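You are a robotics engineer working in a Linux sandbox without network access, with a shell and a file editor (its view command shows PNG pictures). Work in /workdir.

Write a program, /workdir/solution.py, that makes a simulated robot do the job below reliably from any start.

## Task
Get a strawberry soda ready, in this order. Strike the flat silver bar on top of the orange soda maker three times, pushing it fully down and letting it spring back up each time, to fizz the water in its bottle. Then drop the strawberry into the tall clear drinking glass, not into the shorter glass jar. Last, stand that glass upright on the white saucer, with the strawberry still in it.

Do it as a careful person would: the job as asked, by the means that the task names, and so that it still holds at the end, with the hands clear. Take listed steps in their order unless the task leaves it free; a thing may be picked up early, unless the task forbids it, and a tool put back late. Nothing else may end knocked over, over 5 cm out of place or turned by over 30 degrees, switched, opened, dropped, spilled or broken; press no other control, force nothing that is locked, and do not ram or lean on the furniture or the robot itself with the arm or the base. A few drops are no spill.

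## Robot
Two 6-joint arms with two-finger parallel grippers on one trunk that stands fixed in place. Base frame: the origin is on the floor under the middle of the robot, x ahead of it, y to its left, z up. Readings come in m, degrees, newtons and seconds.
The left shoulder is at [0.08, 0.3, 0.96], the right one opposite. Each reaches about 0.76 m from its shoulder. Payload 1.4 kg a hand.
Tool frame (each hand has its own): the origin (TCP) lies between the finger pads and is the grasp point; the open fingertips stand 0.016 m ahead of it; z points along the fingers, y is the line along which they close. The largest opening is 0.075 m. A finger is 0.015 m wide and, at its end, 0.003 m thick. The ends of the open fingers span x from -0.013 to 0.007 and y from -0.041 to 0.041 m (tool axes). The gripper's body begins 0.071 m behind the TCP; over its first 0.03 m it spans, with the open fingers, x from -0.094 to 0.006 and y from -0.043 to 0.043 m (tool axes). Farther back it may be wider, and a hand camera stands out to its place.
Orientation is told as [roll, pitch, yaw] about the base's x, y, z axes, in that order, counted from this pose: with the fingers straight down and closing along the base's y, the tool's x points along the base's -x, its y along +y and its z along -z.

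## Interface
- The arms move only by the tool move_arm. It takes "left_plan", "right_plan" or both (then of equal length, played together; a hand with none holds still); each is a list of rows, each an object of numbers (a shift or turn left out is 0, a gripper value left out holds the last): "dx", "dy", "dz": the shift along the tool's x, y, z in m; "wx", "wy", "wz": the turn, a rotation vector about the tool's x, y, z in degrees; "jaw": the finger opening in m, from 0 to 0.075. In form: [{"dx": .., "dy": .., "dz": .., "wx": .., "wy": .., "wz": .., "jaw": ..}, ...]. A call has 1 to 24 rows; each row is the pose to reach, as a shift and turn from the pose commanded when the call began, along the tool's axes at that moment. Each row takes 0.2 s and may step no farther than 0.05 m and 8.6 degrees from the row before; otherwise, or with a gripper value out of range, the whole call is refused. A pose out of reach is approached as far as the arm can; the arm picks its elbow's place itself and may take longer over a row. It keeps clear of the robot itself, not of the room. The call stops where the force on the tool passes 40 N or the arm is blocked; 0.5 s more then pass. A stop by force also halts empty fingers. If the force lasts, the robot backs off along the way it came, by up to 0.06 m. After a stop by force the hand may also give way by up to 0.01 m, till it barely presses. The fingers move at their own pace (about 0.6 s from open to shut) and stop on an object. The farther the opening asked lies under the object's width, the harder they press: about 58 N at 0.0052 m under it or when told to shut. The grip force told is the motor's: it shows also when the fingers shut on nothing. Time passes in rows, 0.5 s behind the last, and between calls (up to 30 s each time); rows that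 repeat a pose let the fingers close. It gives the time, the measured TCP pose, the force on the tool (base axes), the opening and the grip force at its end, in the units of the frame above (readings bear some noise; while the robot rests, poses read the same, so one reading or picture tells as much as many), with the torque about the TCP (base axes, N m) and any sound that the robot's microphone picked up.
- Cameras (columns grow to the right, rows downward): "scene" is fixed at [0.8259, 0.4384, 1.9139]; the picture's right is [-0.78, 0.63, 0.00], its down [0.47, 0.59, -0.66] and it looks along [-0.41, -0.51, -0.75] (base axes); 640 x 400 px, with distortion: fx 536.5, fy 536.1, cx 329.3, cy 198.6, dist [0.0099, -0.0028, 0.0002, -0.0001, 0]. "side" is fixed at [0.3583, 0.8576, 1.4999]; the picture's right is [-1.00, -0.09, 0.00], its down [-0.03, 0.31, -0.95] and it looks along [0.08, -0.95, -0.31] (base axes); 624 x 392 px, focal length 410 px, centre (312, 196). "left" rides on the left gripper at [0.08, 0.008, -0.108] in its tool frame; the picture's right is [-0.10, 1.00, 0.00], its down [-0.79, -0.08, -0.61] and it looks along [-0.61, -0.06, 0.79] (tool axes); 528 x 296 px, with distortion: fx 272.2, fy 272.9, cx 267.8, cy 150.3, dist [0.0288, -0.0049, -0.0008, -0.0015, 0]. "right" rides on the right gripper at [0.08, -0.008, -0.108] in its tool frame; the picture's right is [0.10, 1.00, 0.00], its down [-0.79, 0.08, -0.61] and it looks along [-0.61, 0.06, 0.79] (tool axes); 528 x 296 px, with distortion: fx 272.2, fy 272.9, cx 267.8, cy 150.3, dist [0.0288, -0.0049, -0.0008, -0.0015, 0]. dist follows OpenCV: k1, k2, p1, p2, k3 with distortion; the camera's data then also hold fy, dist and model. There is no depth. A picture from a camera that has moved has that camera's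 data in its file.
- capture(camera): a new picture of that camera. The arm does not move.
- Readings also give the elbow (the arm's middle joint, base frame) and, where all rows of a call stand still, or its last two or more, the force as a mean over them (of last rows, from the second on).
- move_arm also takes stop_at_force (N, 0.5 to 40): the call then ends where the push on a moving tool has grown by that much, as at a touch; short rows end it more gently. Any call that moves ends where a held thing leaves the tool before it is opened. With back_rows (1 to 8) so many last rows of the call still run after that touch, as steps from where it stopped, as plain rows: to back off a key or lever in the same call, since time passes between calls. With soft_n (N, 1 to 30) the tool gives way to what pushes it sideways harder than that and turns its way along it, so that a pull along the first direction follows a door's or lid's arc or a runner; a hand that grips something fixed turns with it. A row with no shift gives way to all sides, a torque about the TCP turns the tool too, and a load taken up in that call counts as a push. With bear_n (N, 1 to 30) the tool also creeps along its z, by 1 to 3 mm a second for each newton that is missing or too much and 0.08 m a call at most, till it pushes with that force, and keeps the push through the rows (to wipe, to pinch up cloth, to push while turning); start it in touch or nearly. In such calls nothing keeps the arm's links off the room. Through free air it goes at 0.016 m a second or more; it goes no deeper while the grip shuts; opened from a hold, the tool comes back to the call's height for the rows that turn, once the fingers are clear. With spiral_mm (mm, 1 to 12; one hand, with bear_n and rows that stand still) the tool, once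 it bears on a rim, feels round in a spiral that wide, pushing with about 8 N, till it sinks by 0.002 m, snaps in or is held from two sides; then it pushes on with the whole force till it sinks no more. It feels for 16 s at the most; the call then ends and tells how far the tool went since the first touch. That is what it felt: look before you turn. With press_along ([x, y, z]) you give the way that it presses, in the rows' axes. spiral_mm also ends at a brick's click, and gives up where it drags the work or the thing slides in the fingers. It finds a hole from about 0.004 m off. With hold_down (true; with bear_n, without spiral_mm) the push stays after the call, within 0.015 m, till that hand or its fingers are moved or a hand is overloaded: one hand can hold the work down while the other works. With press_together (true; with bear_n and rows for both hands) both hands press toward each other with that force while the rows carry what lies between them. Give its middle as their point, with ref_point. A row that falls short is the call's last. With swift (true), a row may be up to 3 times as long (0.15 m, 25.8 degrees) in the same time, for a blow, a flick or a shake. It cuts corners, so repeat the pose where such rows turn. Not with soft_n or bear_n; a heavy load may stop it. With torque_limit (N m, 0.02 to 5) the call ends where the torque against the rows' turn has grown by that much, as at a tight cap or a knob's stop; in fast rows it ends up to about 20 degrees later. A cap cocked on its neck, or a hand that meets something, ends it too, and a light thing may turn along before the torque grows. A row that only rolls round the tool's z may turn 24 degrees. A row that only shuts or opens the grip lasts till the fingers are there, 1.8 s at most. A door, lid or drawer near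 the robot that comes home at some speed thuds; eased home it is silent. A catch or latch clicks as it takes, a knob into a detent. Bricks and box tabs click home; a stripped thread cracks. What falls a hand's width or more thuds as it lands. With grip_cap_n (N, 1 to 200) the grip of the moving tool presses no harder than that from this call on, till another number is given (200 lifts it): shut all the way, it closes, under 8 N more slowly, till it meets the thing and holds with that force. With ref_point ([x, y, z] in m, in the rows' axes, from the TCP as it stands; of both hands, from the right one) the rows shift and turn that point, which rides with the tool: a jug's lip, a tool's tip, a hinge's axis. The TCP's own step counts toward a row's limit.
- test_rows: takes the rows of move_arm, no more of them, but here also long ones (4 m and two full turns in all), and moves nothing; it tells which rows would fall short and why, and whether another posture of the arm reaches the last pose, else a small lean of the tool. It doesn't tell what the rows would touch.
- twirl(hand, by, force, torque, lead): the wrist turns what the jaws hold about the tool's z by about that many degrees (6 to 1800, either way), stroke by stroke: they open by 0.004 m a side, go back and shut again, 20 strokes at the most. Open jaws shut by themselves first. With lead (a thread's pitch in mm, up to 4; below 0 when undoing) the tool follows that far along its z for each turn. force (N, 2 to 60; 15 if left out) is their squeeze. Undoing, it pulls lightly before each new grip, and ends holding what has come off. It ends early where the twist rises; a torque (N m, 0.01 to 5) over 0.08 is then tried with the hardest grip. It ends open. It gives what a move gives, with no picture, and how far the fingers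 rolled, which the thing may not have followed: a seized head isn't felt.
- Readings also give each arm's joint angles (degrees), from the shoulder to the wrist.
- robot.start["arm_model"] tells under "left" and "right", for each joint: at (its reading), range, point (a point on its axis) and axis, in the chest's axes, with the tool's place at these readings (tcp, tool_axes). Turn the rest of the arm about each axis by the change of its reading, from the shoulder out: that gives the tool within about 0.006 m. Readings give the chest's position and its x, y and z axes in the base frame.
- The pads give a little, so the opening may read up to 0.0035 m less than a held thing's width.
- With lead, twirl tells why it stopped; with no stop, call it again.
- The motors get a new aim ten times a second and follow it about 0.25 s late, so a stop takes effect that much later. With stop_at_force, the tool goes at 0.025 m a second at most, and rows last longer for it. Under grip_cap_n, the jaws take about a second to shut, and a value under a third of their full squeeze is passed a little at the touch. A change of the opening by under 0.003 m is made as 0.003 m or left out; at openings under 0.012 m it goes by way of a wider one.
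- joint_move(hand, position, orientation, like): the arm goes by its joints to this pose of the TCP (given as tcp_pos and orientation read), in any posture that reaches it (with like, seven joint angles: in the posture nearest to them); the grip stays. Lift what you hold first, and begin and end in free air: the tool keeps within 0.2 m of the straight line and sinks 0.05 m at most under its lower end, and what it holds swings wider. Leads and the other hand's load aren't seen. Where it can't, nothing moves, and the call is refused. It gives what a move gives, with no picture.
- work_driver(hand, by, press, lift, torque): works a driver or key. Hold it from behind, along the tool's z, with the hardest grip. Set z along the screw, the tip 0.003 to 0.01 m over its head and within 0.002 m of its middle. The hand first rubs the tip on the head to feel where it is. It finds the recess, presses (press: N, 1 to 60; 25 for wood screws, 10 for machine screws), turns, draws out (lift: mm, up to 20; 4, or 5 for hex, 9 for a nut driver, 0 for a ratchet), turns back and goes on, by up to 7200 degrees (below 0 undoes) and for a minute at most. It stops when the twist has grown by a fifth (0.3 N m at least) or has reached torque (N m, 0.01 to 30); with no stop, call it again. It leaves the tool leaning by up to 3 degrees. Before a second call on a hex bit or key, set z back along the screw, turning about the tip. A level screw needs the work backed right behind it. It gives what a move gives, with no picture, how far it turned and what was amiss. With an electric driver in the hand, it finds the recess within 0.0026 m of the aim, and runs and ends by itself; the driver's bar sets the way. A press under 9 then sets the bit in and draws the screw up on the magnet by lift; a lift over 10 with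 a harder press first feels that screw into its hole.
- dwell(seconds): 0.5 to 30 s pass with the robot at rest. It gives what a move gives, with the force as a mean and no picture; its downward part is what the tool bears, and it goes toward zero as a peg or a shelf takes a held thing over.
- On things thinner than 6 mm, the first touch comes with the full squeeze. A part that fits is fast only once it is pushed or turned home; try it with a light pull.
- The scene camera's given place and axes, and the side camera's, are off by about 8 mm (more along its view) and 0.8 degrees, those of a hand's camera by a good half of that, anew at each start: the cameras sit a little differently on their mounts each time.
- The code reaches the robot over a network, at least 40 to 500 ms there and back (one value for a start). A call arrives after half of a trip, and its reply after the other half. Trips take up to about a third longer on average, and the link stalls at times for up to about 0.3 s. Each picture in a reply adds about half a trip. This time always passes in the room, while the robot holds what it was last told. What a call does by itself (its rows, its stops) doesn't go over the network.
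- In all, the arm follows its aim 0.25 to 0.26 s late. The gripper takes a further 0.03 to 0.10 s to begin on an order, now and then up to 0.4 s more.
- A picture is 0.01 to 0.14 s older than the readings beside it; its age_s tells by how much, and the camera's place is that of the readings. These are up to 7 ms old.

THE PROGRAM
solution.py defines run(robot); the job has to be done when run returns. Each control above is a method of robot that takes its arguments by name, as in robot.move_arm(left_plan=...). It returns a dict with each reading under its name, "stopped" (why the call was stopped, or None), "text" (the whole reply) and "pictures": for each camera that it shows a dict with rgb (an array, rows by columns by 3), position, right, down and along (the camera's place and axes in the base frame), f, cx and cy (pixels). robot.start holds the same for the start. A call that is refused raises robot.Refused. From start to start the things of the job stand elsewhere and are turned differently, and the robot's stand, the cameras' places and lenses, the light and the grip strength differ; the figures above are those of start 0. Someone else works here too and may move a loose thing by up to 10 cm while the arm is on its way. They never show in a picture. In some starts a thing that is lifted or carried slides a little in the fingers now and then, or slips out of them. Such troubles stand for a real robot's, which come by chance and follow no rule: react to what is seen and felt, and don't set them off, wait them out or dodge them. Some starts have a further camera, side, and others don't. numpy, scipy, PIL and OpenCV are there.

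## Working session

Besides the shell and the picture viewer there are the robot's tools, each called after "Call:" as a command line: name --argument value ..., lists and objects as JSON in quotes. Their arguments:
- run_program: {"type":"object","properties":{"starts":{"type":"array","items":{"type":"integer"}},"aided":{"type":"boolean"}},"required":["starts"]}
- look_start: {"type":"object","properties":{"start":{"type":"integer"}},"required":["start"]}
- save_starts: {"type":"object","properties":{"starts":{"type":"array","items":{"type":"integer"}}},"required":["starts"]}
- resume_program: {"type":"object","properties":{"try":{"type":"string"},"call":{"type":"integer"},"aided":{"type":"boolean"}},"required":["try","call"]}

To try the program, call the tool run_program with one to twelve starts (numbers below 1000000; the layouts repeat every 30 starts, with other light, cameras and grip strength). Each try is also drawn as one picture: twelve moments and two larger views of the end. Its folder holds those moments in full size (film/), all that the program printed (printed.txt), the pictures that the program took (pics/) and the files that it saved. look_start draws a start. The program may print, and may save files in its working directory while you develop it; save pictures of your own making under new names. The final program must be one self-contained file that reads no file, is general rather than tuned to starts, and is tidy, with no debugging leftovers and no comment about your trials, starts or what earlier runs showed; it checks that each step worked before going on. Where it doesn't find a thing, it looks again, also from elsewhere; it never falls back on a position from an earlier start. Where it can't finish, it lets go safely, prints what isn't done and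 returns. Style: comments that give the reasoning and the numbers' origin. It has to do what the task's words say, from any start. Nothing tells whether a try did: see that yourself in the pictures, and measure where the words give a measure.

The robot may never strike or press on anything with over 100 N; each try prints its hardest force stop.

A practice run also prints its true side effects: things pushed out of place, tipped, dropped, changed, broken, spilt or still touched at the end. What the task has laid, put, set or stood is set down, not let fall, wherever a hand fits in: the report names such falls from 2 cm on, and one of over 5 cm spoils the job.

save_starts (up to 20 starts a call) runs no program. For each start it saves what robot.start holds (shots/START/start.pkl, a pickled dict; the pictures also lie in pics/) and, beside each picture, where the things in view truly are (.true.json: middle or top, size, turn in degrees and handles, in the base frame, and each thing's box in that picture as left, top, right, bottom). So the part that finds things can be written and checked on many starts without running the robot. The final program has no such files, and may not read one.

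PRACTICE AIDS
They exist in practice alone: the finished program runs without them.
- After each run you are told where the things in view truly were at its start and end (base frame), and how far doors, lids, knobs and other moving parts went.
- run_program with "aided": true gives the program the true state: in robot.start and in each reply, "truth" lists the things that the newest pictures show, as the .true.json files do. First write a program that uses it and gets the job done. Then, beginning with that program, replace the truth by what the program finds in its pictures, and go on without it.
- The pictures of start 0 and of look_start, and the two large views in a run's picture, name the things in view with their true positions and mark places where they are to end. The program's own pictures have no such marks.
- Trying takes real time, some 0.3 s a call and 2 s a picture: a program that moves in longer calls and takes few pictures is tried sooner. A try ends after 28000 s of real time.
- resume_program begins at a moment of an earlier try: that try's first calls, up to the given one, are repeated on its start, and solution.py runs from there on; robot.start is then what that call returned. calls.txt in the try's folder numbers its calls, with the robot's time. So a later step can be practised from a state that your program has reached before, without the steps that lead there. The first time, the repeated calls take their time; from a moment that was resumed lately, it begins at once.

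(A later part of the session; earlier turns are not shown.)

View /workdir/dev/s156.png

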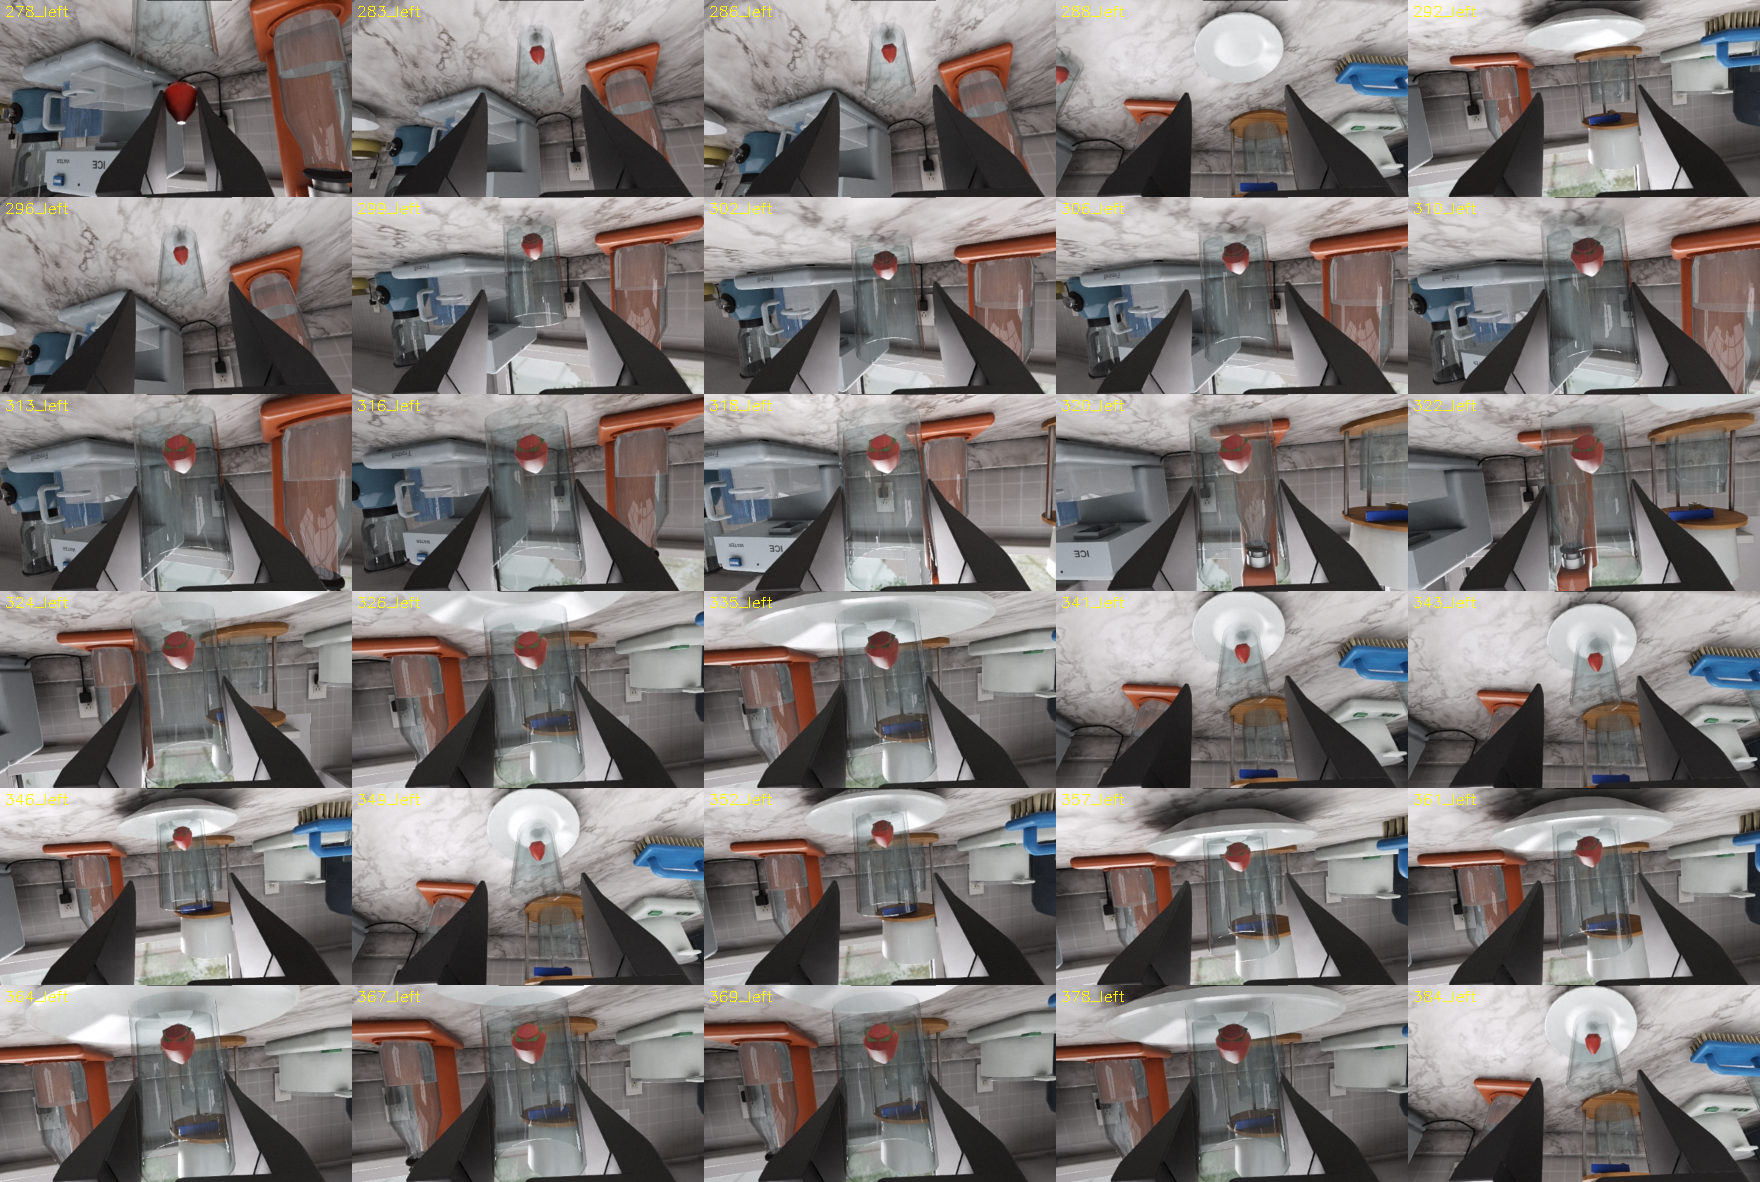

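View /workdir/dev/s157.png

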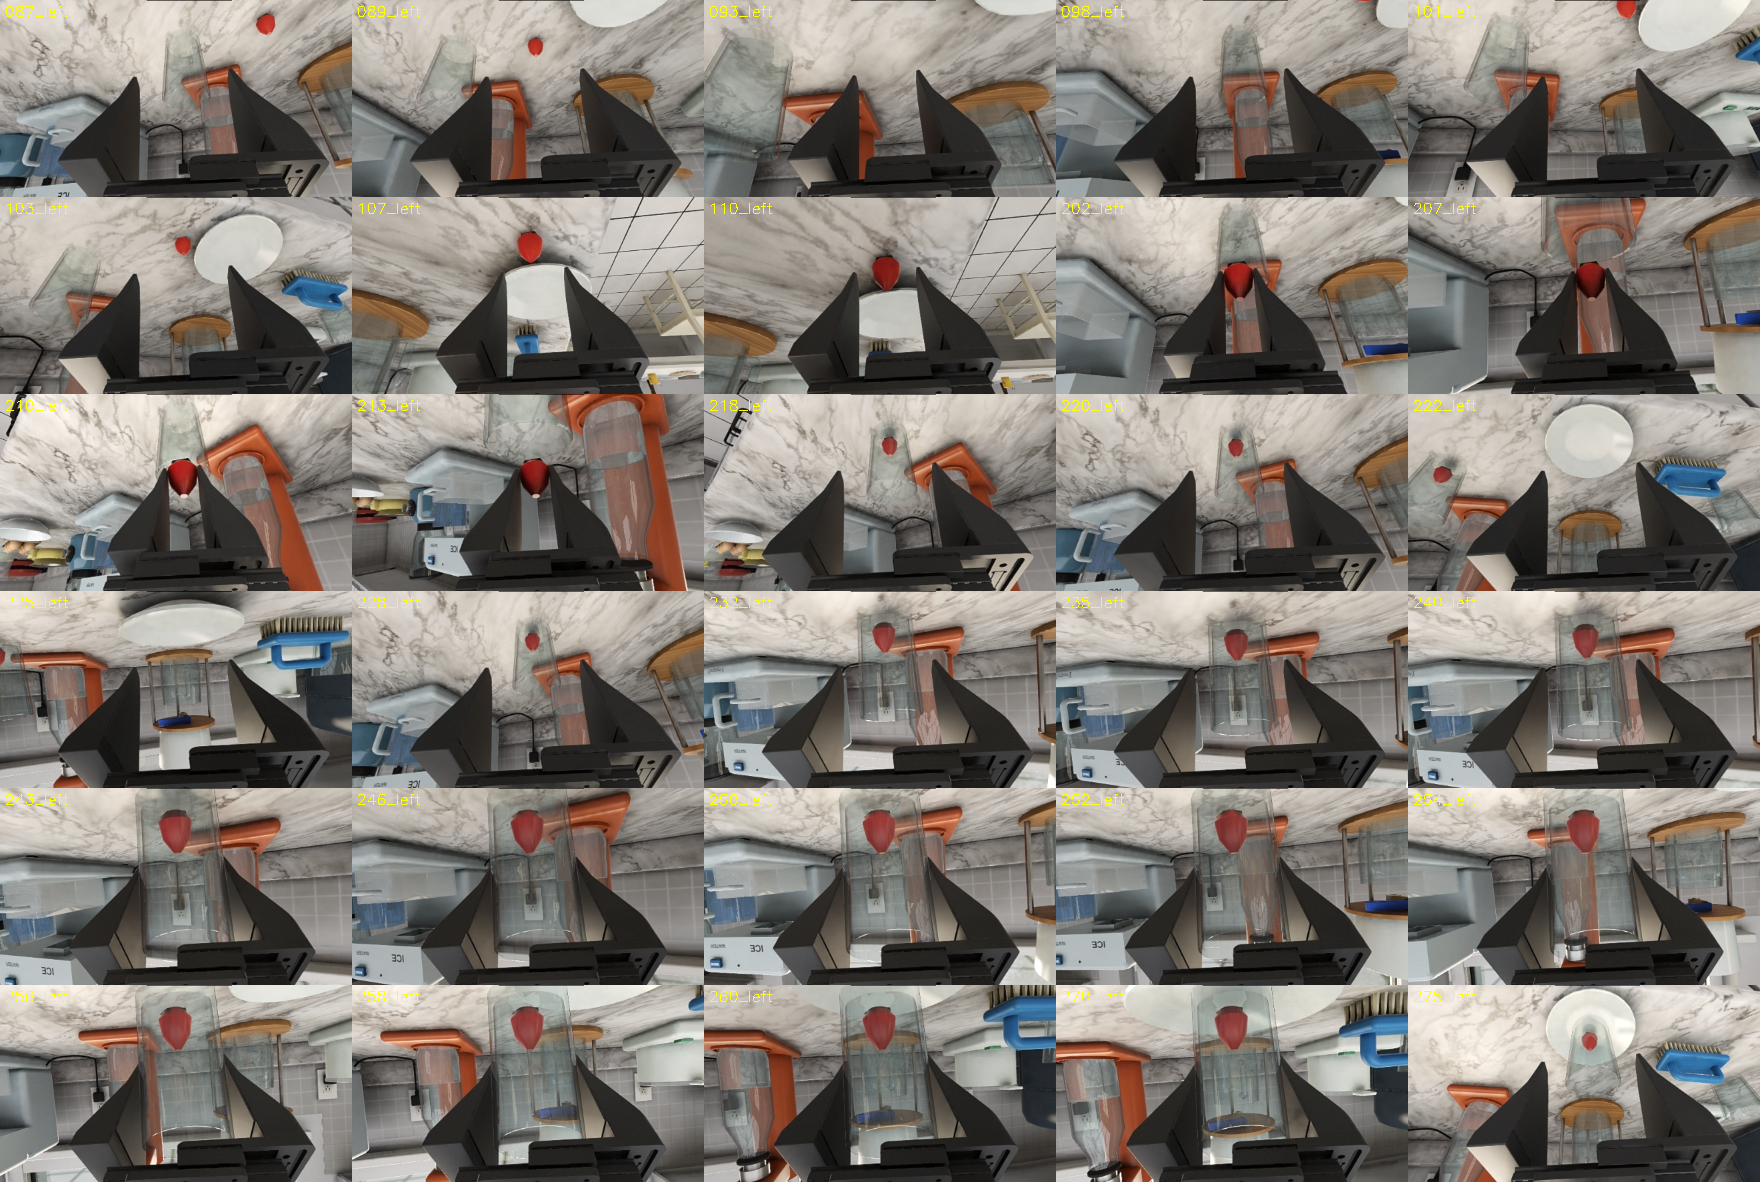

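View /workdir/dev/s160.png

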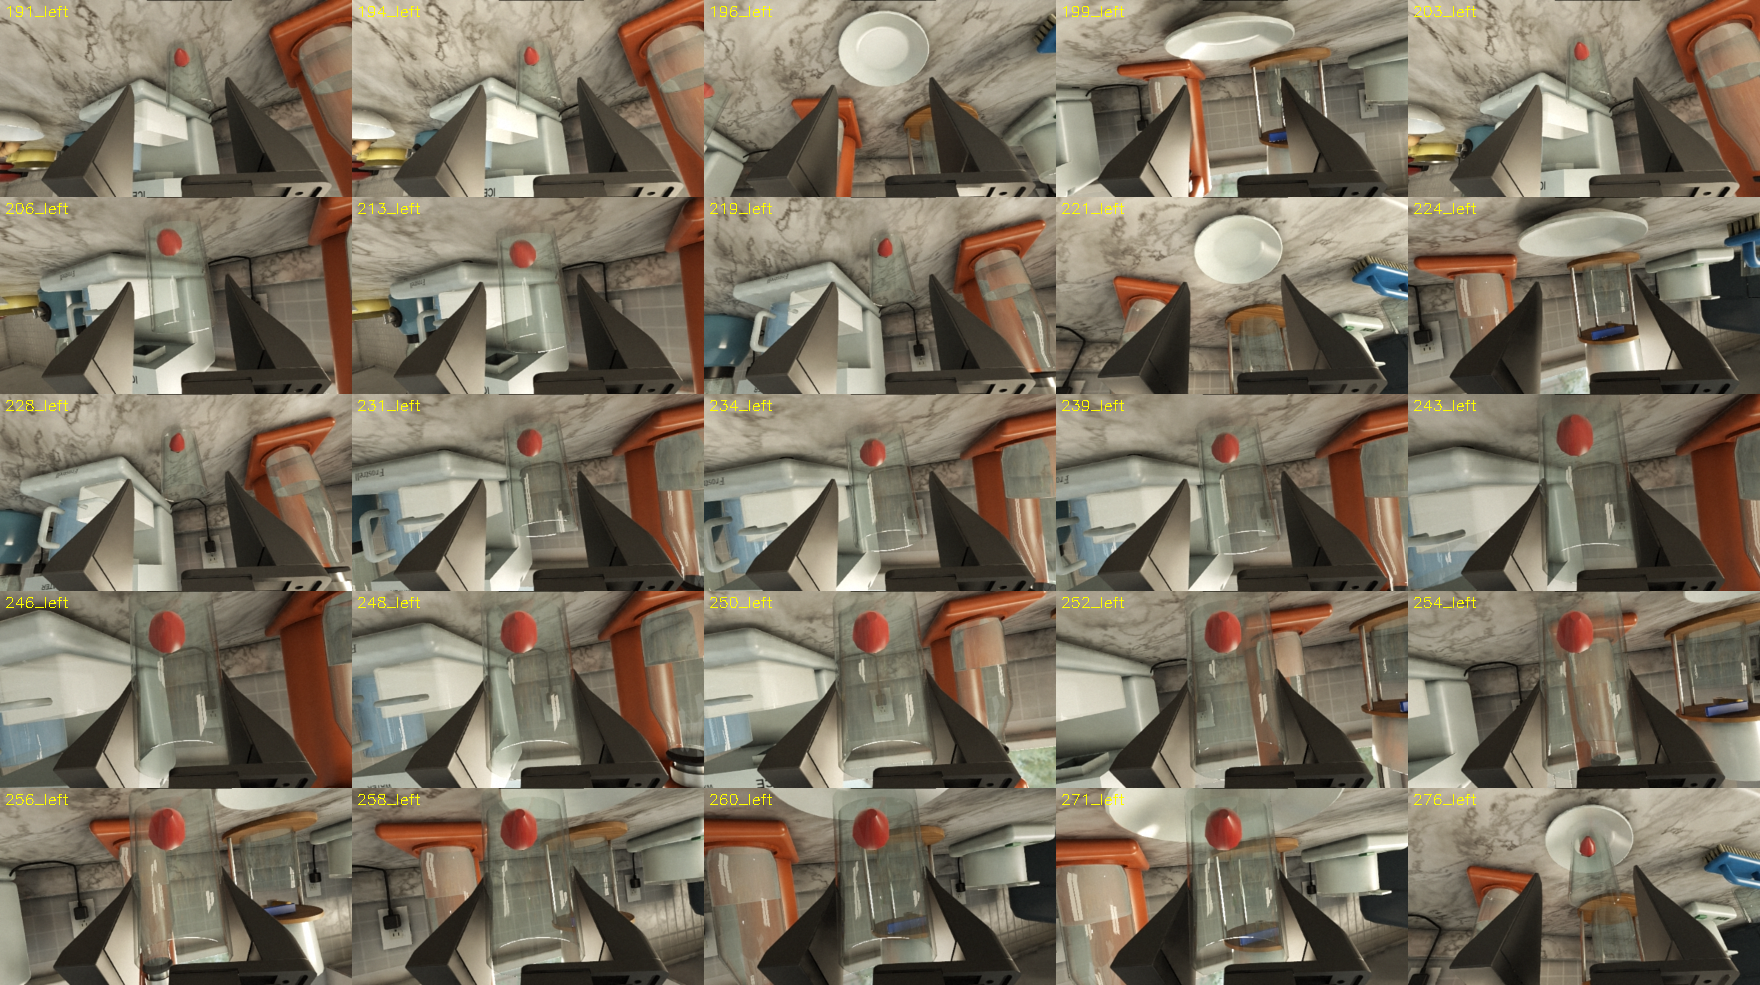

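```bash
cd /workdir; cmp solution.py runs/123_start160/solution.py && echo "identical to the program of the last ten tries"; python3 -c "import solution; print(solution.run)"; grep -nE "open\(|truth|pickle|#DEV" solution.py
```

```text
identical to the program of the last ten tries
<function run at 0x7f8965fb05e0>
```

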